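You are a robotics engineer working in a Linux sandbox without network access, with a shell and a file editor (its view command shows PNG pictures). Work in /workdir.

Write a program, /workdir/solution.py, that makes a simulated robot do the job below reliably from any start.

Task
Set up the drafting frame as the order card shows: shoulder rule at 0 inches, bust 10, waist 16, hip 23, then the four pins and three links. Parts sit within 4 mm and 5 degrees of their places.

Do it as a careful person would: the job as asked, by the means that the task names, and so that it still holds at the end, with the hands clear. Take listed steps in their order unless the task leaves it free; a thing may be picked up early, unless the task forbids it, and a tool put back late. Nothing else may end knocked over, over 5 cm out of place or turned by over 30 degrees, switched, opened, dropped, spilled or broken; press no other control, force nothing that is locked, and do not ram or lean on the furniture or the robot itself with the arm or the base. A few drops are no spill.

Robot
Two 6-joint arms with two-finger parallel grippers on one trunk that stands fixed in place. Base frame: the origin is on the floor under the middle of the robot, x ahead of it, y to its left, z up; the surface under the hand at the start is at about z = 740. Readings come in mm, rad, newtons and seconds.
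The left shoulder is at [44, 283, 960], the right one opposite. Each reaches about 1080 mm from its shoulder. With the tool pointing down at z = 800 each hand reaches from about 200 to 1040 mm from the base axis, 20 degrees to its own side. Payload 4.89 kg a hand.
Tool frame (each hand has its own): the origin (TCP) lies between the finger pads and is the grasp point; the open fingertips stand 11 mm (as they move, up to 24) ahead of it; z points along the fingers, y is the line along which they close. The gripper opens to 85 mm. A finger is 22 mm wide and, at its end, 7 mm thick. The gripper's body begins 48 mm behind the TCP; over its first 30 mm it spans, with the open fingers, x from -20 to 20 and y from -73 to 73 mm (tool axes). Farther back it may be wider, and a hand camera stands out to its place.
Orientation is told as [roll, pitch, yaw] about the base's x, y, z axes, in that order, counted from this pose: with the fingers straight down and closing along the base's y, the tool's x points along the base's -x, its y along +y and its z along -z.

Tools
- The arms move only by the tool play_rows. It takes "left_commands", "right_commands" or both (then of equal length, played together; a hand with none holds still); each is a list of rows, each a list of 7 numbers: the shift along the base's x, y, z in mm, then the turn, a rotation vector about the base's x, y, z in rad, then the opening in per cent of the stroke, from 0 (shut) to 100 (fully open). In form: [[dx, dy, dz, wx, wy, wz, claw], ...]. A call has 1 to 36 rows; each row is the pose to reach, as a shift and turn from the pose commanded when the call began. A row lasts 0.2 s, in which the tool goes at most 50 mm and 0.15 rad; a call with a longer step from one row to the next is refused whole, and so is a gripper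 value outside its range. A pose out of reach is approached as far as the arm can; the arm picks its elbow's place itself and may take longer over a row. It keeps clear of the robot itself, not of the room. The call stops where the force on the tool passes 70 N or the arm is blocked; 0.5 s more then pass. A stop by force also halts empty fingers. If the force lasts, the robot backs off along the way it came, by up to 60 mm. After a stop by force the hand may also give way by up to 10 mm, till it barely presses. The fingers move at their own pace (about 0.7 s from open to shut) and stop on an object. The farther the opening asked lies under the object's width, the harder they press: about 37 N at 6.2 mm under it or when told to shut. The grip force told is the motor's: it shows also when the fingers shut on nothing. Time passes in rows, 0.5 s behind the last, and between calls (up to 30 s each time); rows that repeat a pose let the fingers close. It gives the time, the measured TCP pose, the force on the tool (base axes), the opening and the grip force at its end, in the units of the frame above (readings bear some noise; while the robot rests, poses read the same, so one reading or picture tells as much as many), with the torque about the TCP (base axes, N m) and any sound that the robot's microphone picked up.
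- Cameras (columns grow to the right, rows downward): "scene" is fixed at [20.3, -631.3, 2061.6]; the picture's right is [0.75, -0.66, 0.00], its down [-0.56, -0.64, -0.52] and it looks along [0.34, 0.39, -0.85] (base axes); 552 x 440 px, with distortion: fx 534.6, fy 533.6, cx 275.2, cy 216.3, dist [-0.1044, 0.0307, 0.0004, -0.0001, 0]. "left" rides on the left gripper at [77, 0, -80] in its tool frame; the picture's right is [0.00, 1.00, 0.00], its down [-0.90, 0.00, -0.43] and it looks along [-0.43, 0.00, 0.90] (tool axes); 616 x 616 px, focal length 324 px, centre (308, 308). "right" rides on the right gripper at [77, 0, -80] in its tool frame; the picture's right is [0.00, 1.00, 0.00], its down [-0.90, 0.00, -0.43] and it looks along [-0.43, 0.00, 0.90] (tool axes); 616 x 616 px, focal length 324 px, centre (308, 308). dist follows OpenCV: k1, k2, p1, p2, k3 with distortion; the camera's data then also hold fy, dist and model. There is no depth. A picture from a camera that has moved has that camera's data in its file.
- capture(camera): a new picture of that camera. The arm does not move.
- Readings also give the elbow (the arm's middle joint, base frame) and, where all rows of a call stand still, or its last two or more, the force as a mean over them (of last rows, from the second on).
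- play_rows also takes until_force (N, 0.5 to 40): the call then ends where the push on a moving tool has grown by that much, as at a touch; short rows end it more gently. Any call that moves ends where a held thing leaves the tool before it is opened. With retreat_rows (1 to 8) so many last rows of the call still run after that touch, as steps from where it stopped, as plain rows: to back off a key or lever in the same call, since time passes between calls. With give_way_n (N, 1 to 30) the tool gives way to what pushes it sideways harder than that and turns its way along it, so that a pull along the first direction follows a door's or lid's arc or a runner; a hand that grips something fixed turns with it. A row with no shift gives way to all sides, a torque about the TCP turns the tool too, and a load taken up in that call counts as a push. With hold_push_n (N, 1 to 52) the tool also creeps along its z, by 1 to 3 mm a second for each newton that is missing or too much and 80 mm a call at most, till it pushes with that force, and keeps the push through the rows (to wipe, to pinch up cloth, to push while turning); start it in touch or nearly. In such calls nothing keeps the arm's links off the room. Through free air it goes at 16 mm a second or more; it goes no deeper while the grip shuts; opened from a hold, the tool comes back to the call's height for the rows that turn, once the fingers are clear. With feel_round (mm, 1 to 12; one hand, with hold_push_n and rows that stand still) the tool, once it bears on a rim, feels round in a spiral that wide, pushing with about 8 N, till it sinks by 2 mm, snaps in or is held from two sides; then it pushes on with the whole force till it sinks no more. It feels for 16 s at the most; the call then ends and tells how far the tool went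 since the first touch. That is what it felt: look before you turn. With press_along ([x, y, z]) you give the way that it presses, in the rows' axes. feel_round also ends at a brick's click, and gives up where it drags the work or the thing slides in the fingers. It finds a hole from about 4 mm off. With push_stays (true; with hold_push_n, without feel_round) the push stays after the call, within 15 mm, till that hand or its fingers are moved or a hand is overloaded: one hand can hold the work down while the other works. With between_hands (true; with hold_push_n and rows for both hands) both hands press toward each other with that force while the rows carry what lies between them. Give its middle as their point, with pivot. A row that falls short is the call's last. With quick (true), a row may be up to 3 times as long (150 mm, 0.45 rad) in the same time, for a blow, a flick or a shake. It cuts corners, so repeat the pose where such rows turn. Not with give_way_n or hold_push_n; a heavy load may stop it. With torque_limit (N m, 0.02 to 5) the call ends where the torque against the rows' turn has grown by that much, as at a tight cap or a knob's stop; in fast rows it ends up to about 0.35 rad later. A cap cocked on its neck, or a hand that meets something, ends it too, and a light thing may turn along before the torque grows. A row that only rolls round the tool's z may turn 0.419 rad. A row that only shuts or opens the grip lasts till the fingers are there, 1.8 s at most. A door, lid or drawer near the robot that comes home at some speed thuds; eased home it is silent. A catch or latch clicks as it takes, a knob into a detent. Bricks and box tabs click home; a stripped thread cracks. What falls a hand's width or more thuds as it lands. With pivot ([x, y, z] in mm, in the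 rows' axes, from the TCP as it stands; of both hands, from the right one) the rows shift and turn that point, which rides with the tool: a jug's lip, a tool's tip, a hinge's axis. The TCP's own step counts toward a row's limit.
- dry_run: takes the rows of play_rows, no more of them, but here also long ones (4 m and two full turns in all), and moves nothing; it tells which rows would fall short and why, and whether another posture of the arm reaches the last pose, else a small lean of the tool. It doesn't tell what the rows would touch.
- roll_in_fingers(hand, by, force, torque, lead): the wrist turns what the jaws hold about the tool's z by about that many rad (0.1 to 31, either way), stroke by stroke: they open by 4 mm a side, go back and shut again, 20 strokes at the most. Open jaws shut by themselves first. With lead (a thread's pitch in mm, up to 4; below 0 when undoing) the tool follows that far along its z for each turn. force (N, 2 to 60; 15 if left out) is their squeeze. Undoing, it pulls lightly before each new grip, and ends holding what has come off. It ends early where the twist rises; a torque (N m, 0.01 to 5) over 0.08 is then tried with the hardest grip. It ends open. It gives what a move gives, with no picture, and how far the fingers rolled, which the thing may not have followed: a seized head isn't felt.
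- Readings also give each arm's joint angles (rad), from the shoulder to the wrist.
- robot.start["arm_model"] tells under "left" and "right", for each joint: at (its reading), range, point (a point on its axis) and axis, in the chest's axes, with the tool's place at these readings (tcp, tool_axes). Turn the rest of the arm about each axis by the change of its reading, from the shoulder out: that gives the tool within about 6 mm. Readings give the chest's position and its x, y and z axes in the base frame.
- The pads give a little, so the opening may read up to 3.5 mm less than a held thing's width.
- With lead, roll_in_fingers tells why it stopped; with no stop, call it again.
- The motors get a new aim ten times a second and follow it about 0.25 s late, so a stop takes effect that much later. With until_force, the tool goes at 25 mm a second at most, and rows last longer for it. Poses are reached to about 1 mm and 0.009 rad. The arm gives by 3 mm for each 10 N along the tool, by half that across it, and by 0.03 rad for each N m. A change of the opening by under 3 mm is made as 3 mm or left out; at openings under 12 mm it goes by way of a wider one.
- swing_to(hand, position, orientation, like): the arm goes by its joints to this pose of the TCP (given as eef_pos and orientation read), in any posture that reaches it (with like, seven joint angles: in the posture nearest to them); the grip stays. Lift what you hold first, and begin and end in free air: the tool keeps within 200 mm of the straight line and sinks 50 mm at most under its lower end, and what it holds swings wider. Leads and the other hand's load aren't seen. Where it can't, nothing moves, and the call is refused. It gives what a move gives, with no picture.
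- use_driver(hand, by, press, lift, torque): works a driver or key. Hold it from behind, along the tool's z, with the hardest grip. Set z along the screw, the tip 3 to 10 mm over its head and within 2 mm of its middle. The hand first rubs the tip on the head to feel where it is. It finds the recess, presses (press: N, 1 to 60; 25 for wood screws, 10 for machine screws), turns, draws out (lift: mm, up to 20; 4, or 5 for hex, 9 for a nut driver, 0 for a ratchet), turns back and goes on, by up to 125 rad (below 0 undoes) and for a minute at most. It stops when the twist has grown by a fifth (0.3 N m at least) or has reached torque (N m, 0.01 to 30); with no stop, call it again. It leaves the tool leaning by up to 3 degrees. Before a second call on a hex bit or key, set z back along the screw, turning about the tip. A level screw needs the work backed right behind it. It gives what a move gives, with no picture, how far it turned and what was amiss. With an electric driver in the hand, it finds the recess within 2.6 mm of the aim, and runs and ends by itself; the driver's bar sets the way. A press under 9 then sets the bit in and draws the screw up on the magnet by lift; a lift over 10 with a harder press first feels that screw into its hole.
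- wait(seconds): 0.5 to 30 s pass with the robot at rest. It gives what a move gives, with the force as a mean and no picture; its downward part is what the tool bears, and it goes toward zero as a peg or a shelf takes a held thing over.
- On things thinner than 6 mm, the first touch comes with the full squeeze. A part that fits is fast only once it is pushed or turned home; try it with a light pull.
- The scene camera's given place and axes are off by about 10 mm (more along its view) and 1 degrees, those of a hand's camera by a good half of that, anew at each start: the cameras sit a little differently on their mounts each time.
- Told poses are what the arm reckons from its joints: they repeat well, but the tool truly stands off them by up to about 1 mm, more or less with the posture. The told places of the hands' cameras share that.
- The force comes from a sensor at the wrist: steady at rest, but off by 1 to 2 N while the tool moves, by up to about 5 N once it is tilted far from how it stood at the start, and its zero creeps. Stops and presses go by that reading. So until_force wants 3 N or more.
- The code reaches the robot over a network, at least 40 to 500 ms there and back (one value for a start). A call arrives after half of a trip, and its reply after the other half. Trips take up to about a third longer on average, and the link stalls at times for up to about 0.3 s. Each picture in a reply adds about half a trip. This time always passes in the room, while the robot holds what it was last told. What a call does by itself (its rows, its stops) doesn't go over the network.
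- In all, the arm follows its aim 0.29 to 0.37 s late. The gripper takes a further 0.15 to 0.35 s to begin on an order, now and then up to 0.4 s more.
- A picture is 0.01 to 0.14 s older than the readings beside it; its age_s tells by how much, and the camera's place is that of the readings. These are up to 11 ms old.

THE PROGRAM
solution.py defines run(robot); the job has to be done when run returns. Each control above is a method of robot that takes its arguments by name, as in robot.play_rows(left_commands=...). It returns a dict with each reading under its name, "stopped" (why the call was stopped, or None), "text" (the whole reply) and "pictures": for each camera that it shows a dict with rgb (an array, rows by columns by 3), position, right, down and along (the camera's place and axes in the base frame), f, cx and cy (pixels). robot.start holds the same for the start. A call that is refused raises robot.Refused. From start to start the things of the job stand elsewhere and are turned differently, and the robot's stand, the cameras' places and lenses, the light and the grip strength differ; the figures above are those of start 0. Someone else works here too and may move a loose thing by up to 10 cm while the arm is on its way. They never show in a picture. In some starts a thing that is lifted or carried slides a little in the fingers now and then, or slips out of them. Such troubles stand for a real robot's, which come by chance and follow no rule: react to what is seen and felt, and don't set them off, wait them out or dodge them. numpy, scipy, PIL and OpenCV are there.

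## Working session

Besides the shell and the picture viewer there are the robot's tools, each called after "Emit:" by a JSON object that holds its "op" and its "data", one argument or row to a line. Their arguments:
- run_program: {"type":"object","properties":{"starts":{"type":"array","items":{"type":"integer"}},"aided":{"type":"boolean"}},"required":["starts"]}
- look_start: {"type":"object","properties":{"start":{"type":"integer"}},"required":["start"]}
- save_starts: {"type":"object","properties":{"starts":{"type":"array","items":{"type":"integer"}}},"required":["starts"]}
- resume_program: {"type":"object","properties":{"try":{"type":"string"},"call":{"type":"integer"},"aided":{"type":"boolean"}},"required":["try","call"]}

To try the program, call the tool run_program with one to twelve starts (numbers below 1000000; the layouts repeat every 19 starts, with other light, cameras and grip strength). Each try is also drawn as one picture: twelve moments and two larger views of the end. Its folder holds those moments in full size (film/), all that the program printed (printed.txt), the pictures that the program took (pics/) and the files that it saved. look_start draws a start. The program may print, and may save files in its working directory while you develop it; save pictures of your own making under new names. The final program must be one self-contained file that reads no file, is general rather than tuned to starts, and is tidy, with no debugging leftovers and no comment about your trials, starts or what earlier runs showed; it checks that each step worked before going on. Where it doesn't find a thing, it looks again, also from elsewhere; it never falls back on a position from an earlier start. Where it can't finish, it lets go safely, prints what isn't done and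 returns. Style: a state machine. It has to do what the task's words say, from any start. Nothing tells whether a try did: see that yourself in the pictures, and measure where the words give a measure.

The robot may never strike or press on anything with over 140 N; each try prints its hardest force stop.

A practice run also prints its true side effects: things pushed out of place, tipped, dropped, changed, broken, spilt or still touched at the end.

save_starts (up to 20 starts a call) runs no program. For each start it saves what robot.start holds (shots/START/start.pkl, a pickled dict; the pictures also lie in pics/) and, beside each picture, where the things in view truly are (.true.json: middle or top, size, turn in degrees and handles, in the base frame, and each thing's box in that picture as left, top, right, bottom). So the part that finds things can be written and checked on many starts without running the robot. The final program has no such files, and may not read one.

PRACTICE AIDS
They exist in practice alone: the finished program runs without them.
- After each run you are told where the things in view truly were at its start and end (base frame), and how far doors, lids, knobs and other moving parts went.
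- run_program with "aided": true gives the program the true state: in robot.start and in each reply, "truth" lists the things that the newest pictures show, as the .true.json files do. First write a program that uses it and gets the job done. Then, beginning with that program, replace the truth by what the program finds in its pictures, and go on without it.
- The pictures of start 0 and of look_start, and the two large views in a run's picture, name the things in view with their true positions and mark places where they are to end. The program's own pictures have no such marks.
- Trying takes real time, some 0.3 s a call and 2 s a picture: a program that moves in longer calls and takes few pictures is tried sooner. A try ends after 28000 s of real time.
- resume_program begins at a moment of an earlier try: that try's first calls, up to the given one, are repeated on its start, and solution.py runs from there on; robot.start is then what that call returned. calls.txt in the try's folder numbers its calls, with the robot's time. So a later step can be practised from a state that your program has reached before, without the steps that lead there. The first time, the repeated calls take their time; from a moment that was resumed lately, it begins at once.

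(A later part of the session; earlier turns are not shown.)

View /workdir/tmp/m.png

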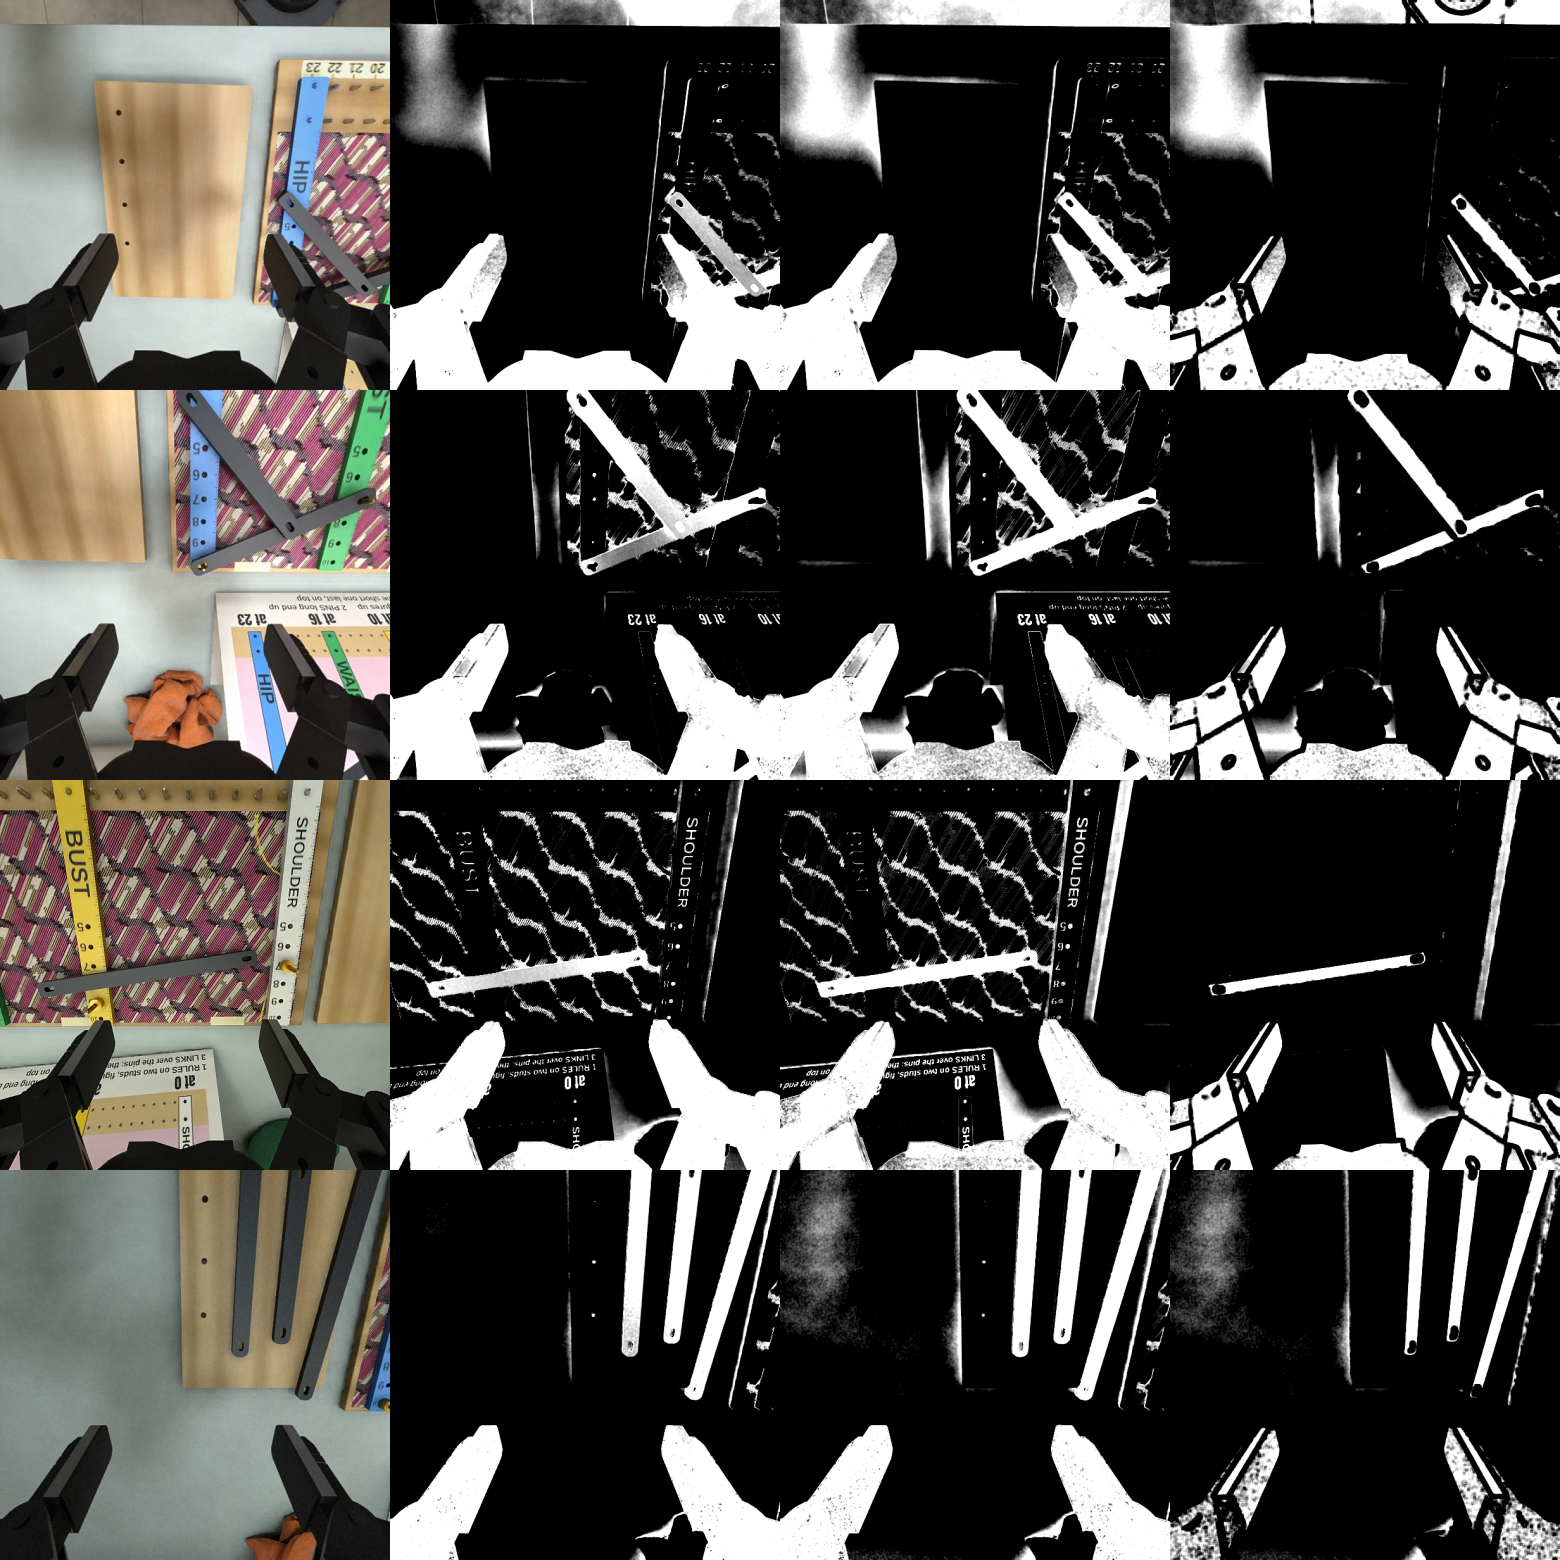

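```bash
cd /workdir && ls && wc -l src/*.py && cat src/a_geometry.py
```

```text
all_truth.txt
base.py
build.py
core.py
crop.py
dev.py
ln.sh
log.sh
m1.py
m2.py
m3.py
m4.py
m5.py
m6.py
m7.py
m8.py
mis.sh
mkres.py
mont.py
off.py
pics
proto.py
runs
shots
show.py
solution.py
src
start0
stress.py
sub.py
t1.py
t10.py
t11.py
t12.py
t13.py
t14.py
t15.py
t16.py
t17.py
t18.py
t19.py
t2.py
t20.py
t21.py
t22.py
t23.py
t24.py
t25.py
t26.py
t3.py
t30.py
t31.py
t32.py
t33.py
t34.py
t35.py
t36.py
t37.py
t38.py
t4.py
t5.py
t6.py
t7.py
t8.py
t9.py
tmp
tr.py
   216 src/a_geometry.py
   595 src/b_vision.py
   167 src/c_arm.py
   312 src/d_bench.py
   384 src/e_plan.py
   580 src/f_job.py
  2254 total
"""Set up the drafting frame: four rules on their studs, four pins, three links.

Lengths are in mm and angles in rad.  A pose is a 4 x 4 matrix in the base frame.
The board's own x runs along the rules, away from the robot; its y runs to the left.
"""
import functools
import itertools
from collections import namedtuple
from enum import Enum, auto

import cv2
import numpy as np
from scipy.optimize import least_squares
from scipy.spatial.transform import Rotation

INCH = 25.4
DEGREE = np.pi / 180

# The order card: each rule's inch mark on the board and the hole that takes its pin,
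# then the links with the rules that they join and the layer in which they lie.
RULE_INCHES = {"shoulder": 0, "bust": 10, "waist": 16, "hip": 23}
RULE_HOLES = {"shoulder": 7, "bust": 9, "waist": 7, "hip": 10}
LINK_ORDER = (("long", "shoulder", "bust", 0), ("medium", "waist", "hip", 0),
              ("short", "bust", "waist", 1))

NOMINAL_TABLE = 740.0
BOARD_SIZE = (355.0, 665.0, 14.0)
CLOTH_X, CLOTH_Y = (-95.4, 174.5), (-325.5, 314.6)
SCALE_X, SCALE_Y = (-175.5, -157.4), (-304.8, 304.8)
STUD_X, STUD_HEIGHT = (-146.4, -108.3), 15.0
RULE_SIZE = (327.0, 32.0, 10.0)
RULE_STUD_HOLES = (-153.8, -115.7)
RULE_PIN_HOLES = {n: -103.0 + n * INCH for n in range(5, 11)}
HOLE_RADIUS = 3.2
LINK_WIDTH, LINK_HEIGHT, LINK_OVERHANG = 20.0, 9.0, 14.0
PIN_SHORT, PIN_COLLAR, PIN_LONG, PIN_RADIUS, PIN_SHAFT = 14.5, 5.5, 28.5, 8.0, 6.0
RULE_TRAY_SIZE, LINK_TRAY_SIZE = (350.0, 230.0, 12.0), (310.0, 190.0, 16.0)
CARD_FOOT, CARD_LEAN, CARD_HALF_WIDTH = (195.0, 0.0, -14.0), 25 * DEGREE, 270.0
LINK_TRAY_HOLES = [(x, -68.0) for x in (-120.0, -60.0, 0.0, 60.0)]
PIN_PLACES = {name: RULE_PIN_HOLES[hole] for name, hole in RULE_HOLES.items()}


# ------------------------------------------------------------------ poses

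def shift(x=0.0, y=0.0, z=0.0):
    pose = np.eye(4)
    pose[:3, 3] = x, y, z
    return pose


def twist(step):
    """The pose made of a shift and a rotation vector."""
    pose = shift(*step[:3])
    pose[:3, :3] = cv2.Rodrigues(np.array(step[3:], float))[0]
    return pose


def spin(axis, angle):
    return twist([0, 0, 0] + [angle * (axis == name) for name in "xyz"])


def inverse(pose):
    back = np.eye(4)
    back[:3, :3] = pose[:3, :3].T
    back[:3, 3] = -pose[:3, 3] @ pose[:3, :3]
    return back


def moved(pose, points):
    return np.asarray(points, float) @ pose[:3, :3].T + pose[:3, 3]


def place_of(pose):
    return pose[:3, 3].copy()


def placed_at(pose, point):
    """The same orientation at another place."""
    pose = pose.copy()
    pose[:3, 3] = point
    return pose


def raised(pose, height):
    return shift(z=height) @ pose


def turn_between(first, second):
    return Rotation.from_matrix(second[:3, :3] @ first[:3, :3].T).as_rotvec()


def blend(first, second, share):
    turn = twist([0, 0, 0, *(share * turn_between(first, second))])
    return placed_at(turn @ first, (1 - share) * place_of(first) + share * place_of(second))


def heading(pose):
    return np.arctan2(pose[1, 0], pose[0, 0])


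def levelled(pose):
    return shift(*place_of(pose)) @ spin("z", heading(pose))


def wrapped(angle):
    return (angle + np.pi) % (2 * np.pi) - np.pi


def unit(vectors):
    return vectors / np.maximum(np.linalg.norm(vectors, axis=-1, keepdims=True), 1e-9)


def distance(first, second):
    return float(np.linalg.norm(place_of(first) - place_of(second)))


def ramp(value, zero, one):
    return np.clip((value - zero) / (one - zero), 0, 1)


def station_y(inches):
    return (11.5 - inches) * INCH


Box = namedtuple("Box", "pose half")


def depth_outside(boxes, points, wider=0.0):
    """How far each point lies outside the nearest box (below 0 inside one)."""
    least = np.full(len(points), 1e3)
    for box in boxes:
        local = (points - box.pose[:3, 3]) @ box.pose[:3, :3]
        grown = box.half + wider * (np.abs(box.pose[2, :3]) < 0.7)
        least = np.minimum(least, (np.abs(local) - grown).max(axis=1))
    return least


def hidden_by(boxes, eye, points):
    """Which points cannot be seen from the eye because a box is in between."""
    ends = points - 1.5 * unit(points - eye)
    hidden = np.zeros(len(points), bool)
    for box in boxes:
        back = inverse(box.pose)
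        start = moved(back, eye)
        way = moved(back, ends) - start
        way[np.abs(way) < 1e-9] = 1e-9
        low, high = (-box.half - start) / way, (box.half - start) / way
        enter, leave = np.minimum(low, high).max(axis=1), np.maximum(low, high).min(axis=1)
        hidden |= (enter < leave) & (enter < 1) & (leave > 0)
    return hidden


# ------------------------------------------------------------------ the hand

DOWN = np.diag([-1.0, 1.0, -1.0, 1.0])
CAMERA_MOUNT = shift(76.8, 0, -80.5) @ spin("y", -25.5 * DEGREE) @ spin("z", np.pi / 2)
FULL_GAP = 85.0
PAD_HALF = 11.0


def pointing_down(yaw=0.0, lean=0.0):
    """A tool orientation; with a lean above 0 the fingers point away from the camera."""
    return spin("z", yaw) @ spin("y", -lean) @ DOWN


def fingertip(gap):
    """How far the fingertips stand ahead of the TCP."""
    return float(np.interp(gap, (0, 16, 32, 51, 68, 85), (23.7, 24.0, 23.3, 21.0, 17.0, 10.8)))


def frustum(front, back):
    """The corners of a solid between two rectangles, each (x from, x to, y from, y to, z)."""
    return np.array([[[(x, y, face[4]) for y in face[2:4]] for x in face[:2]]
                     for face in (front, back)], float)


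def hand_solids(gap):
    """The hand as convex solids in the tool frame, each with the room that it should keep."""
    tip, pad = fingertip(gap), gap / 2
    elbow_y, elbow_z = np.interp(gap, (0, 32, 85), (61, 67, 68)), np.interp(gap, (0, 32, 85), (-62, -72, -90))
    finger = [
        (frustum((-11, 11, pad, pad + 7, tip), (-11, 11, pad, pad + 7, tip - 38)), 0.8),
        (frustum((-11, 11, pad + 7, pad + 12, tip - 6), (-11, 11, pad + 7, pad + 14, tip - 40)), 1.0),
        (frustum((-15, 15, pad + 1, pad + 20, tip - 36), (-16, 16, pad + 1, pad + 33, tip - 46)), 3.0),
        (frustum((-19, 19, pad + 1, pad + 33, tip - 46), (-19, 19, 5, elbow_y, elbow_z)), 4.0),
    ]
    body = [
        (frustum((-19, 19, -22, 22, -46), (-19, 19, -42, 42, -85)), 4.0),
        (frustum((-38, 38, -16, 16, -100), (-42, 42, -18, 18, -290)), 5.0),
        (frustum((-16, 16, -38, 38, -100), (-18, 18, -42, 42, -290)), 5.0),
        (frustum((-55, -30, -20, 20, -80), (-55, -30, -20, 20, -120)), 5.0),
        (frustum((62, 92, -18, 18, -82), (62, 100, -18, 18, -114)), 6.0),
    ]
    return finger + [(corners * (1, -1, 1), room) for corners, room in finger] + body


def surface_points(corners, spacing):
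    """Points all over the faces of an eight-cornered solid."""
    points, on_face = corners, np.zeros((1, 1, 1), bool)
    for axis in range(3):
        first, last = np.take(points, [0], axis), np.take(points, [1], axis)
        count = int(np.linalg.norm(last - first, axis=-1).max() / spacing) + 2
        share = np.linspace(0, 1, count).reshape([-1 if k == axis else 1 for k in range(4)])
        points = first + share * (last - first)
        on_face = on_face | (share[..., 0] % 1 == 0)
    return points[on_face]


@functools.lru_cache(maxsize=None)
def hand_points(gap):
    """Points on the hand in the tool frame, and the room that each should keep."""
    groups = [(surface_points(corners, 6.0 if room < 2 else 13.0), room)
              for corners, room in hand_solids(gap)]
    return (np.vstack([points for points, _ in groups]),
            np.concatenate([np.full(len(points), room) for points, room in groups]))
```

```bash
cd /workdir && cat src/b_vision.py
```

```text
# ------------------------------------------------------------------ colours

def chroma(rgb):
    """Red and blue against green, as log ratios, which light and shade leave alone."""
    logs = np.log(np.asarray(rgb, np.float32) + 6)
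    return logs[..., 0] - logs[..., 1], logs[..., 2] - logs[..., 1]


def unglared(rgb):
    """Colours without most of the white that glare adds to a glossy part."""
    white = rgb.min(axis=-1, keepdims=True)
    return rgb - np.clip(white - 45, 0, 0.6 * white)


def is_cloth(rgb):
    red, blue = chroma(rgb)
    return ramp(red, 0.25, 0.4) * ramp(blue, -0.05, 0.05) * ramp(red - blue, 0.05, 0.2)


def is_wood(rgb):
    red, blue = chroma(rgb)
    return ramp(red - blue, 0.2, 0.35) * ramp(blue, -0.08, -0.18) * ramp(blue, -1.1, -0.85)


def is_green(rgb):
    red, blue = chroma(unglared(rgb))
    return ramp(red, -0.25, -0.45) * ramp(blue, -0.1, -0.25)


def is_blue(rgb):
    red, blue = chroma(unglared(rgb))
    return ramp(red, -0.2, -0.35) * ramp(blue, 0.1, 0.25)


def is_yellow(rgb):
    red, blue = chroma(unglared(rgb))
    return ramp(blue, -0.55, -0.85) * ramp(red, -0.15, -0.02) * ramp(red + 0.35 * blue, 0.04, -0.06)


def is_brass(rgb):
    red, blue = chroma(rgb)
    return np.maximum(ramp(blue, -0.65, -0.95) * ramp(red, -0.15, 0.0) * ramp(red, 0.75, 0.6), is_yellow(rgb))


def is_glare(rgb):
    """Bright, and white or pale yellow."""
    red, blue = chroma(rgb)
    return ramp(rgb[..., 1], 170, 200) * ramp(red, 0.16, 0.11) * ramp(red - blue, -0.02, 0.0)


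def is_grey(rgb):
    red, blue = chroma(rgb)
    return ramp(np.abs(red) + np.abs(blue), 0.4, 0.25)


def is_white(image):
    """Grey and brighter than the rest of the picture's grey."""
    grey, light = is_grey(image), image.min(axis=-1)
    usual = np.median(light[(grey > 0.5) & (light >= np.median(light))], overwrite_input=True)
    return grey * ramp(light / np.nan_to_num(usual, nan=255.0), 0.5, 1.5)


def is_dark(image):
    """Grey and much darker than the picture as a whole."""
    red = image[..., 0]
    return is_grey(image) * ramp(red / max(np.percentile(red, 70), 1.0), 0.72, 0.52)


def is_tray(image):
    """Anything that is not the bare table."""
    return np.maximum(1 - is_grey(image), is_dark(image))


# An edge test takes the colours just inside and just outside an edge and tells how well they fit.

def brighter_inside(inner, outer):
    return ramp((inner.min(axis=-1) + 10) / (outer.min(axis=-1) + 10), 1.02, 1.15)


def darker_inside(inner, outer):
    return ramp((outer.max(axis=-1) + 10) / (inner.max(axis=-1) + 10), 1.05, 1.25)


def link_edge(inner, outer):
    """A link is darker than the wood and the table, and greyer than the cloth."""
    tint, outer_tint = np.hypot(*chroma(inner)), np.hypot(*chroma(outer))
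    unlike = np.maximum(darker_inside(inner, outer), ramp(outer_tint - tint, 0.05, 0.2))
    return unlike * (0.15 + 0.85 * ramp(tint, 0.3, 0.15))


def slot_edge(inner, outer):
    return is_grey(outer)


def any_edge(inner, outer):
    return np.ones(inner.shape[:-1])


def cloth_edge(inner, outer):
    return is_wood(outer) * (1 - 0.9 * is_wood(inner))


def pin_edge(inner, outer):
    """Brass looks yellow, but nearly black in the hand's shade and white where it glares."""
    shade = ramp((outer.max(axis=-1) + 10) / (inner.max(axis=-1) + 10), 1.3, 2.2) * (inner[..., 0] > inner[..., 2])
    yellower = ramp(chroma(outer)[1] - chroma(inner)[1], 0.2, 0.5) * (inner[..., 0] > inner[..., 1])
    glare = is_glare(inner) * (1 - is_glare(outer))
    return np.maximum(is_brass(inner), 0.6 * np.max([shade, yellower, glare], axis=0)) * (1 - 0.7 * is_brass(outer))


def tray_edge(inner, outer):
    return is_grey(outer) * (1 - is_grey(inner))


def rule_edge(colour, inner, outer):
    """Where glare has washed the colour out, brightness still counts for a little."""
    washed = ramp(inner.min(axis=-1), 150, 190) * brighter_inside(inner, outer)
    return np.maximum(colour(inner), 0.3 * washed) * (1 - 0.8 * colour(outer))


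# ------------------------------------------------------------------ pictures

class View:
    """A picture with its camera's pose and a mask of the hand that carries the camera."""

    def __init__(self, picture, gap):
        self.image = cv2.GaussianBlur(picture["rgb"].astype(np.float32), (0, 0), 0.7)
        axes = np.column_stack([picture["right"], picture["down"], picture["along"]])
        self.told = shift(*picture["position"])
        self.told[:3, :3] = Rotation.from_matrix(axes).as_matrix()
        self.focal = picture["f"]
        self.centre = np.array([picture["cx"], picture["cy"]]) - 0.5
        self.gap = gap
        self.remount(np.eye(4), margin=40)

    def remount(self, correction, margin=4):
        """Correct the told camera pose, and mask the hand with a margin in pixels."""
        self.pose = self.told @ correction
        self.eye = place_of(self.pose)
        self.tool = self.told @ inverse(CAMERA_MOUNT)
        hand = np.zeros(self.image.shape[:2], np.uint8)
        for corners, _ in hand_solids(self.gap):
            hand |= self.outline(moved(self.tool, corners.reshape(-1, 3)))
        self.open = 1 - cv2.dilate(hand, np.ones((2 * margin + 1,) * 2, np.uint8))
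        self.open[:3] = self.open[-3:] = self.open[:, :3] = self.open[:, -3:] = 0

    def project(self, points):
        """The pixels of points, and their depths."""
        local = (points - self.eye) @ self.pose[:3, :3]
        depth = local[..., 2]
        pixels = local[..., :2] / np.maximum(depth, 1.0)[..., None] * self.focal + self.centre
        return np.clip(pixels, -2e4, 2e4), depth

    def outline(self, corners):
        """A mask of the pixels that a convex solid covers."""
        mask = np.zeros(self.image.shape[:2], np.uint8)
        pixels, depth = self.project(corners)
        if depth.min() > 8:
            cv2.fillConvexPoly(mask, cv2.convexHull(pixels.round().astype(np.int32)), 1)
        return mask

    def on_level(self, pixels, height, pose=None):
        """Where the rays through pixels meet a level plane."""
        pose = self.pose if pose is None else pose
        flat = (np.asarray(pixels, float) - self.centre) / self.focal
        rays = np.concatenate([flat, np.ones_like(flat[..., :1])], axis=-1) @ pose[:3, :3].T
        return pose[:3, 3] + rays * ((height - pose[2, 3]) / rays[..., 2])[..., None]

    def sees(self, points):
        pixels, depth = self.project(points)
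        return (depth > 10) & (sampled(self.open, pixels[None], cv2.INTER_NEAREST)[0] > 0)


def sampled(image, pixels, how=cv2.INTER_LINEAR):
    return cv2.remap(image, pixels.astype(np.float32), None, how)


def disc(size):
    return cv2.getStructuringElement(cv2.MORPH_ELLIPSE, (size, size))


def along_sight(view, pose, rise):
    """A pose that is so much higher and looks the same in a view."""
    sight = view.eye - place_of(pose)
    return shift(*(sight * rise / sight[2])) @ pose


class Chart:
    """A level rectangle of the table, on which pictures are laid flat; rows run along x."""

    def __init__(self, centre, half, step):
        self.step = step
        self.corner = np.asarray(centre, float) - (half[0], half[1], 0)
        rows, columns = np.meshgrid(np.arange(int(2 * half[0] / step)),
                                    np.arange(int(2 * half[1] / step)), indexing="ij")
        self.points = self.point(rows, columns)

    def point(self, row, column):
        return self.corner + self.step * np.stack([row, column, 0 * row], axis=-1)

    def lay(self, view, image):
        pixels, depth = view.project(self.points)
        seen = (sampled(view.open, pixels, cv2.INTER_NEAREST) > 0) & (depth > 10)
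        return sampled(image, pixels), seen

    def merge(self, views, colour):
        """The mean of a colour test over the views, and where any of them looked."""
        total = count = 0.0
        for view in views:
            value, seen = self.lay(view, colour(view.image).astype(np.float32))
            total, count = total + value * seen, count + seen
        return (total / np.maximum(count, 1)).astype(np.float32), (count > 0).astype(np.float32)


def find_rectangles(chart, value, seen, size, angles, count=1, band=9.0, coverage=0.8):
    """Places where a rectangle of this size stands out in a chart: (score, pose), best first."""
    length, width, rim = (max(1, int(round(mm / chart.step))) for mm in (size[0], size[1], band))
    layers = np.dstack([value * seen, seen]).astype(np.float32)
    side = int(np.hypot(*value.shape)) + 1
    middle = (np.array(value.shape[::-1]) - 1) / 2
    found = []
    for angle in angles:
        cos, sin = np.cos(angle), np.sin(angle)
        to_chart = np.array([[cos, sin, 0.0], [-sin, cos, 0.0]])
        to_chart[:, 2] = middle - to_chart[:, :2] @ (side / 2, side / 2)
        turned = cv2.warpAffine(layers, to_chart, (side, side),
                                flags=cv2.INTER_LINEAR | cv2.WARP_INVERSE_MAP)
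        inside, flank, cap = (cv2.blur(turned, box, borderType=cv2.BORDER_CONSTANT)
                              for box in ((width - 1, length - 1), (rim, length), (width, rim)))
        flanks = sum(np.roll(flank, way * ((width + rim) // 2 + 1), axis=1) for way in (-1, 1))
        caps = sum(np.roll(cap, way * ((length + rim) // 2 + 1), axis=0) for way in (-1, 1))
        means = [sums[..., 0] / np.maximum(sums[..., 1], 0.1) for sums in (inside, flanks, caps)]
        score = (means[0] - (means[1] + means[2]) / 2) * ramp(inside[..., 1], 0.1, coverage)
        for _ in range(count):
            _, best, _, (column, row) = cv2.minMaxLoc(score)
            x, y = to_chart @ (column, row, 1)
            found.append((best, shift(*chart.point(y, x)) @ spin("z", angle)))
            score[max(row - length // 2, 0):row + length // 2,
                  max(column - width // 2, 0):column + width // 2 + 1] = 0
    kept = []
    for score, pose in sorted(found, key=lambda item: -item[0]):
        offsets = [np.abs(place_of(inverse(other) @ pose)[:2]) for _, other in kept]
        if len(kept) < count and all((offset > (size[0] / 2, 0.75 * size[1])).any() for offset in offsets):
            kept.append((score, pose))
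    return kept


# ------------------------------------------------------------------ camera calibration

def cloth_matches(views, chart, half, search):
    """Pixel pairs (view, pixel, other view, pixel) that show the same spot of the cloth."""
    maps = []
    for view in views:
        image, seen = chart.lay(view, cv2.GaussianBlur(view.image, (0, 0), 0.8 * chart.step))
        cloth = cv2.morphologyEx((is_cloth(image) > 0.5).astype(np.uint8), cv2.MORPH_CLOSE,
                                 np.ones((int(32 / chart.step) | 1,) * 2, np.uint8))
        usable = cv2.erode(cloth * seen, np.ones((2 * half + 1,) * 2, np.uint8), borderValue=0)
        light = np.log(image[..., 1] + 10)
        light -= cv2.GaussianBlur(light, (0, 0), 6 / chart.step)
        maps.append((cv2.GaussianBlur(light, (0, 0), 0.8 / chart.step), usable))
    wide = half + search
    spots = itertools.product(*(range(wide, n - wide, int(26 / chart.step)) for n in chart.points.shape[:2]))
    pairs = []
    for (row, column), (a, b) in itertools.product(spots, itertools.combinations(range(len(views)), 2)):
        if not (maps[a][1][row, column] and maps[b][1][row, column]):
            continue
        patch = maps[a][0][row - half:row + half + 1, column - half:column + half + 1]
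        window = maps[b][0][row - wide:row + wide + 1, column - wide:column + wide + 1]
        match = cv2.matchTemplate(window, patch, cv2.TM_CCOEFF_NORMED)
        _, best, _, (j, i) = cv2.minMaxLoc(match)
        if best < 0.6 or not (0 < i < 2 * search and 0 < j < 2 * search):
            continue
        top = match[i - 1:i + 2, j - 1:j + 2].astype(float)
        slope = np.array([top[2, 1] - top[0, 1], top[1, 2] - top[1, 0]]) / 2
        mixed = (top[2, 2] + top[0, 0] - top[0, 2] - top[2, 0]) / 4
        curve = [[top[2, 1] + top[0, 1] - 2 * best, mixed], [mixed, top[1, 2] + top[1, 0] - 2 * best]]
        fine = np.clip(-np.linalg.lstsq(curve, slope, rcond=None)[0], -1, 1)
        other = chart.point(row + i - search + fine[0], column + j - search + fine[1])
        pairs.append((a, *views[a].project(chart.points[row, column])[0], b, *views[b].project(other)[0]))
    return np.array(pairs).reshape(-1, 6)


def calibrate(views, spot):
    """How a hand's camera really sits, from views of the cloth around a spot.

    Returns the correction of its told pose, the cloth's height and the error left in mm.
    """
    unknowns = np.array([0, 0, 0, 0, 0, 0, spot[2]], float)

    def mismatch(values, pairs):
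        ends = np.zeros((2, len(pairs), 3))
        for number, view in enumerate(views):
            pose = view.told @ twist(values[:6])
            for end in (0, 1):
                own = pairs[:, 3 * end] == number
                ends[end, own] = view.on_level(pairs[own, 3 * end + 1:3 * end + 3], values[6], pose)
        return (ends[0] - ends[1])[:, :2].ravel()

    for step, half, search in ((1.5, 16, 22), (0.7, 20, 6), (0.5, 24, 3)):
        pairs = cloth_matches(views, Chart((*spot[:2], unknowns[6]), (200, 220), step), half, search)
        if len(pairs) < 40:
            return np.eye(4), spot[2], np.inf
        for scale in (6 * step, 2 * step, 0.5 * step):
            unknowns = least_squares(mismatch, unknowns, loss="cauchy", f_scale=scale, args=(pairs,),
                                     x_scale=[1, 1, 1, 0.005, 0.005, 0.005, 1]).x
        for view in views:
            view.remount(twist(unknowns[:6]))
    error = np.median(np.hypot(*mismatch(unknowns, pairs).reshape(-1, 2).T))
    return twist(unknowns[:6]), unknowns[6], error


# ------------------------------------------------------------------ shapes and their outlines

# A picture is smeared along an edge by so many mm each way, which blots out the cloth's pattern.
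Edge = namedtuple("Edge", "name points tangents outward test smear", defaults=[0.0])
ENDS = ("near end", "far end")


def flat_edge(name, points, outward, height, test):
    """An edge in a plane of constant z, from its points and outward directions in that plane."""
    points, outward = np.asarray(points, float), np.asarray(outward, float)
    outward = np.column_stack([np.broadcast_to(outward, points.shape), np.zeros(len(points))])
    return Edge(name, np.column_stack([points, np.full(len(points), height)]),
                np.cross([0, 0, 1], outward), outward, test)


def line_edge(name, start, end, outward, height, test, spacing=3.0):
    count = max(int(np.hypot(end[0] - start[0], end[1] - start[1]) / spacing), 2)
    return flat_edge(name, np.linspace(start, end, count), outward, height, test)


def hole_edge(name, x, y, height, test, stretch=0.0):
    angles = (np.arange(14) + 0.25) * 2 * np.pi / 14
    outward = np.column_stack([np.cos(angles), np.sin(angles)])
    points = (x, y) + HOLE_RADIUS * outward + np.sign(outward) * (stretch, 0)
    return flat_edge(name, points, outward, height, test)


class Slab:
    """A flat part, its origin in its middle, with marks such as holes on its top."""

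    enough = 0.5

    def __init__(self, size, colour, test, marks, corner=3.5, use_foot=True, smear=0.0):
        self.half = np.array(size) / 2
        self.colour, self.marks, self.use_foot = colour, marks, use_foot
        x, y, z = self.half
        self.rims = []
        for way in (-1, 1):
            side = line_edge("side", (corner - x, way * y), (x - corner, way * y), (0, way), z, test)
            end = line_edge(ENDS[way > 0], (way * x, corner - y), (way * x, y - corner), (way, 0), z, test, y / 9)
            self.rims += [side._replace(smear=smear), end._replace(smear=smear / 3)]

    def edges(self, view, pose):
        """The edges that the view shows: the foot of a rim where its wall faces the camera."""
        eye = moved(inverse(pose), view.eye)
        shown = list(self.marks)
        for rim in self.rims:
            facing = unit(eye - rim.points[0]) @ rim.outward[0]
            if facing < 0.02:
                shown.append(rim)
            elif self.use_foot:
                shown.append(rim._replace(points=rim.points * (1, 1, -1)))
        return shown

    def evidence(self, found):
        """How well a fit is borne out: by the sides, and by the ends and holes in view."""
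        shares = [found.support(*names) for names in (["side"], ["hole"], ENDS) if found.seen(*names) > 5]
        return (min(shares) + np.mean(shares)) / 2 if len(shares) > 1 else 0.0

    def boxes(self, pose):
        return [Box(pose, self.half)]


class BoardShape:
    """The drafting board, its origin in the middle of its top: the scale strip and the cloth."""

    def __init__(self, ticks):
        (near, far), (right, left) = SCALE_X, SCALE_Y
        self.marks = [line_edge("scale", (far, right + 2), (far, left - 2), (1, 0), 0, brighter_inside),
                      line_edge("cloth", (CLOTH_X[0], CLOTH_Y[0]), (CLOTH_X[0], CLOTH_Y[1]), (-1, 0), 0, cloth_edge)]
        for way, scale_y, cloth_y in zip((-1, 1), SCALE_Y, CLOTH_Y):
            self.marks += [
                line_edge("end", (near + 2, scale_y), (far - 2, scale_y), (0, way), 0, brighter_inside, 1.0),
                line_edge("cloth", (CLOTH_X[0], cloth_y), (CLOTH_X[1] - 15, cloth_y), (0, way), 0, cloth_edge)]
            if ticks:
                points = [(far - back, station_y(inch) + 0.7 * way)
                          for inch in range(24) for back in (0.9, 1.5, 2.1, 2.7)]
                self.marks.append(flat_edge("ticks", points, (0, way), 0, darker_inside))

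    def edges(self, view, pose):
        return self.marks

    def boxes(self, pose):
        """The board itself and its rows of studs."""
        row = np.array([HOLE_RADIUS, station_y(0) + HOLE_RADIUS, STUD_HEIGHT / 2])
        return ([Box(raised(pose, -BOARD_SIZE[2] / 2), np.array(BOARD_SIZE) / 2)]
                + [Box(pose @ shift(x, 0, STUD_HEIGHT / 2), row) for x in STUD_X])


class PinShape:
    """A pin, its origin in the middle of its collar and its z along its long end."""

    enough = 0.42

    def __init__(self):
        angles = np.arange(36) * np.pi / 18
        self.around = np.column_stack([np.cos(angles), np.sin(angles)])
        profiles = (((-PIN_SHORT, 1.5), (2 - PIN_SHORT, 3), (-PIN_COLLAR, 3)),
                    ((-PIN_COLLAR, PIN_RADIUS), (PIN_COLLAR, PIN_RADIUS)),
                    ((PIN_COLLAR, 3), (PIN_LONG - 4.5, 3), (PIN_LONG, 1)))
        self.solids = [np.array([(*(radius * way), z) for z, radius in profile for way in self.around])
                       for profile in profiles]

    def hulls(self, view, pose):
        """For each of its three pieces, the corners of the outline: (points, pixels)."""
        hulls = []
        for points in self.solids:
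            pixels = view.project(moved(pose, points))[0].astype(np.float32)
            order = cv2.convexHull(pixels, returnPoints=False).ravel()
            hulls.append((points[order], pixels[order]))
        return hulls

    def edges(self, view, pose):
        """Its outline, and within that the collar's rim and the shaft on the camera's side."""
        if view.project(place_of(pose))[1] < PIN_LONG + 10:
            return []
        hulls = self.hulls(view, pose)
        eye = moved(inverse(pose), view.eye)
        front = 2 if eye[2] > 0 else 0

        def beside(points, pieces):
            return np.array([all(cv2.pointPolygonTest(hulls[n][1], (float(u), float(v)), True) < -1.5 for n in pieces)
                             for u, v in view.project(moved(pose, points))[0]], bool)

        shown = []
        for piece, (corners, pixels) in enumerate(hulls):
            spans = np.roll(corners, -1, axis=0) - corners
            lengths = np.linalg.norm(np.roll(pixels, -1, axis=0) - pixels, axis=1)
            along = np.interp(np.arange(0.5, lengths.sum(), 2.0), np.r_[0, lengths.cumsum()],
                              np.arange(len(corners) + 1))
            index = np.minimum(along.astype(int), len(corners) - 1)
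            points = corners[index] + spans[index] * (along - index)[:, None]
            outward = unit(np.cross(spans[index], points - eye))
            outward *= np.sign(np.sum(outward * (points - corners.mean(axis=0)), axis=1))[:, None]
            free = beside(points, {0, 1, 2} - {piece})
            tip = (piece != 1) & (np.hypot(points[:, 0], points[:, 1]) < 2.8)
            for name, chosen, test in (("collar" if piece == 1 else "shaft", free & ~tip, pin_edge),
                                       ("tip", free & tip, pin_edge),
                                       ("inner", ~free & (piece == front), any_edge)):
                shown.append(Edge(name, points[chosen], unit(spans[index])[chosen], outward[chosen], test))
        rim = flat_edge("inner", PIN_RADIUS * self.around, self.around, np.sign(eye[2]) * PIN_COLLAR, any_edge)
        chosen = (np.sum(unit(eye - rim.points) * rim.outward, axis=1) > 0.25) & beside(rim.points, [front])
        return shown + [Edge("inner", rim.points[chosen], rim.tangents[chosen], rim.outward[chosen], any_edge)]

    def evidence(self, found):
        shares = [found.support(name) for name in ("collar", "shaft", "tip", "inner") if found.seen(name) > 3]
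        return np.mean(shares) if len(shares) > 1 else 0.0

    def boxes(self, pose):
        return [Box(pose, np.array([PIN_RADIUS, PIN_RADIUS, PIN_COLLAR])),
                Box(pose @ shift(z=(PIN_LONG - PIN_SHORT) / 2), np.array([3, 3, (PIN_LONG + PIN_SHORT) / 2]))]


def rule_shape(colour):
    holes = [hole_edge("hole", x, 0, RULE_SIZE[2] / 2, darker_inside)
             for x in (*RULE_STUD_HOLES, *RULE_PIN_HOLES.values())]
    test = brighter_inside if colour is is_white else functools.partial(rule_edge, colour)
    return Slab(RULE_SIZE, colour, test, holes, use_foot=False)


def link_shape(span):
    slots = [hole_edge(end, way * span / 2, 0, LINK_HEIGHT / 2, slot_edge, stretch=3.0)
             for way, end in zip((-1, 1), ENDS)]
    return Slab((span + 2 * LINK_OVERHANG, LINK_WIDTH, LINK_HEIGHT), is_dark, link_edge, slots,
                corner=5.0, smear=4.0)


def tray_shape(size, holes=()):
    """A tray's holes are sharper than its rim, so they count four times."""
    marks = 4 * [hole_edge("hole", x, y, size[2] / 2, darker_inside) for x, y in holes]
    return Slab(size, is_tray, tray_edge, marks)


RULE_COLOURS = {"shoulder": is_white, "bust": is_yellow, "waist": is_green, "hip": is_blue}
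PIN = PinShape()
ROUGH_BOARD, BOARD = BoardShape(ticks=False), BoardShape(ticks=True)
RULE_TRAY, LINK_TRAY = tray_shape(RULE_TRAY_SIZE), tray_shape(LINK_TRAY_SIZE, LINK_TRAY_HOLES)


# ------------------------------------------------------------------ fitting shapes to pictures

Traces = namedtuple("Traces", "names points normals targets found scale")


def trace_edges(shape, pose, view, reach, blockers):
    """Look across each visible edge point, up to reach mm, for the edge in the picture."""
    edges = [edge for edge in shape.edges(view, pose) if len(edge.points)]
    if not edges:
        return None
    owner = np.concatenate([np.full(len(edge.points), n) for n, edge in enumerate(edges)])
    points = moved(pose, np.vstack([edge.points for edge in edges]))
    visible = view.sees(points) & ~hidden_by(blockers, view.eye, points)
    if visible.sum() < 4:
        return None
    owner, points = owner[visible], points[visible]
    pixels, depth = view.project(points)
    along, out = (view.project(points + 0.2 * np.vstack(ways)[visible] @ pose[:3, :3].T)[0] - pixels
                  for ways in ([edge.tangents for edge in edges], [edge.outward for edge in edges]))
    normals = unit(along[:, ::-1] * (1, -1))
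    normals *= np.where(np.sum(normals * out, axis=1) < 0, -1, 1)[:, None]
    scale = view.focal / depth
    limit = np.clip(reach * scale, 2.0, 45.0)[:, None]
    steps = np.arange(-2 * int(limit.max()) - 7, 2 * int(limit.max()) + 8) / 2
    across = pixels[:, None] + steps[None, :, None] * normals[:, None]
    smears = 5 * along * np.array([edge.smear for edge in edges])[owner, None]
    colours = np.mean([sampled(view.image, across + share * smears[:, None])
                       for share in (np.linspace(-1, 1, 9) if smears.any() else [0])], axis=0)
    change = np.linalg.norm(colours[:, 6:-2] - colours[:, 2:-6], axis=-1)
    inner, outer, steps = colours[:, :-8], colours[:, 8:], steps[4:-4]
    fitting = np.zeros(change.shape)
    for number in np.unique(owner):
        fitting[owner == number] = edges[number].test(inner[owner == number], outer[owner == number])
    contrast = change / (np.linalg.norm(inner + outer, axis=-1) / 2 + 40)
    peak = np.zeros(change.shape, bool)
    peak[:, 1:-1] = (change[:, 1:-1] >= change[:, :-2]) & (change[:, 1:-1] > change[:, 2:])
    usable = peak & (contrast > 0.05) & (fitting > 0.1) & (np.abs(steps) <= limit)
    merit = usable * np.sqrt(contrast) * fitting * np.exp(-0.7 * (steps / limit) ** 2)
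    best, each = np.clip(merit.argmax(axis=1), 1, len(steps) - 2), np.arange(len(points))
    before, top, after = (change[each, best + k] for k in (-1, 0, 1))
    offset = steps[best] + np.clip(0.25 * (before - after) / np.minimum(before - 2 * top + after, -1e-6), -1, 1)
    names = np.array([edge.name for edge in edges])[owner]
    return Traces(names, moved(inverse(pose), points), normals, pixels + offset[:, None] * normals,
                  merit.max(axis=1) > 0, scale)


def edge_errors(traces, pose, view):
    pixels, depth = view.project(moved(pose, traces.points))
    return np.sum(traces.normals * (pixels - traces.targets), axis=1), pixels, depth


class Fit:
    """A fitted pose, with the name of each edge point in view and whether the pictures bear it out."""

    def __init__(self, pose, names, hits):
        self.pose, self.names, self.hits = pose, names, hits

    def hits_on(self, names):
        return self.hits[np.isin(self.names, names)] if names else self.hits

    def seen(self, *names):
        return len(self.hits_on(names))

    def support(self, *names):
        return self.hits_on(names).sum() / max(self.seen(*names), 1)

    def merit(self):
        return int(self.hits.sum() - (~self.hits).sum())


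def fit(shape, views, guess, spread, reach, blockers=(), pivot=None):
    """Fit a shape's edges to the views.

    spread: how far off the guess may be, along and about the axes of the pivot frame.
    reach: how far off the edges may lie at first.
    """
    pivot = guess if pivot is None else pivot
    within = inverse(pivot) @ guess
    pose, step, stiffness = guess, np.zeros(6), 1 / np.square(spread)
    reaches = [reach * 0.55 ** k for k in range(8) if reach * 0.55 ** k > 1.0] + [1.0, 1.0]
    for reach in reaches:
        traced = [(view, traces) for view in views
                  for traces in [trace_edges(shape, pose, view, reach, blockers)] if traces]
        for share in (1.5, 0.9, 0.6):
            normal, gradient = np.diag(stiffness), stiffness * step
            for view, traces in traced:
                error, pixels, depth = edge_errors(traces, pose, view)
                cut = share * np.maximum(reach * traces.scale, 2.5)
                weight = traces.found * np.clip(1 - (error / cut) ** 2, 0, 1) ** 2
                inward = -np.sum(traces.normals * (pixels - view.centre), axis=1)
                pull = np.column_stack([view.focal * traces.normals, inward]) / depth[:, None]
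                pull = pull @ view.pose[:3, :3].T @ pivot[:3, :3]
                lever = moved(inverse(pivot) @ pose, traces.points) - step[:3]
                rows = np.hstack([pull, np.cross(lever, pull)])
                normal = normal + rows.T @ (rows * weight[:, None])
                gradient = gradient + rows.T @ (weight * error)
            step = step - np.linalg.solve(normal, gradient)
            pose = pivot @ twist(step) @ within
    names, hits = [np.array([], str)], [np.array([], bool)]
    for view, traces in traced:
        names.append(traces.names)
        hits.append(traces.found & (np.abs(edge_errors(traces, pose, view)[0]) < np.maximum(0.6 * traces.scale, 1.1)))
    return Fit(pose, np.concatenate(names), np.concatenate(hits))
```

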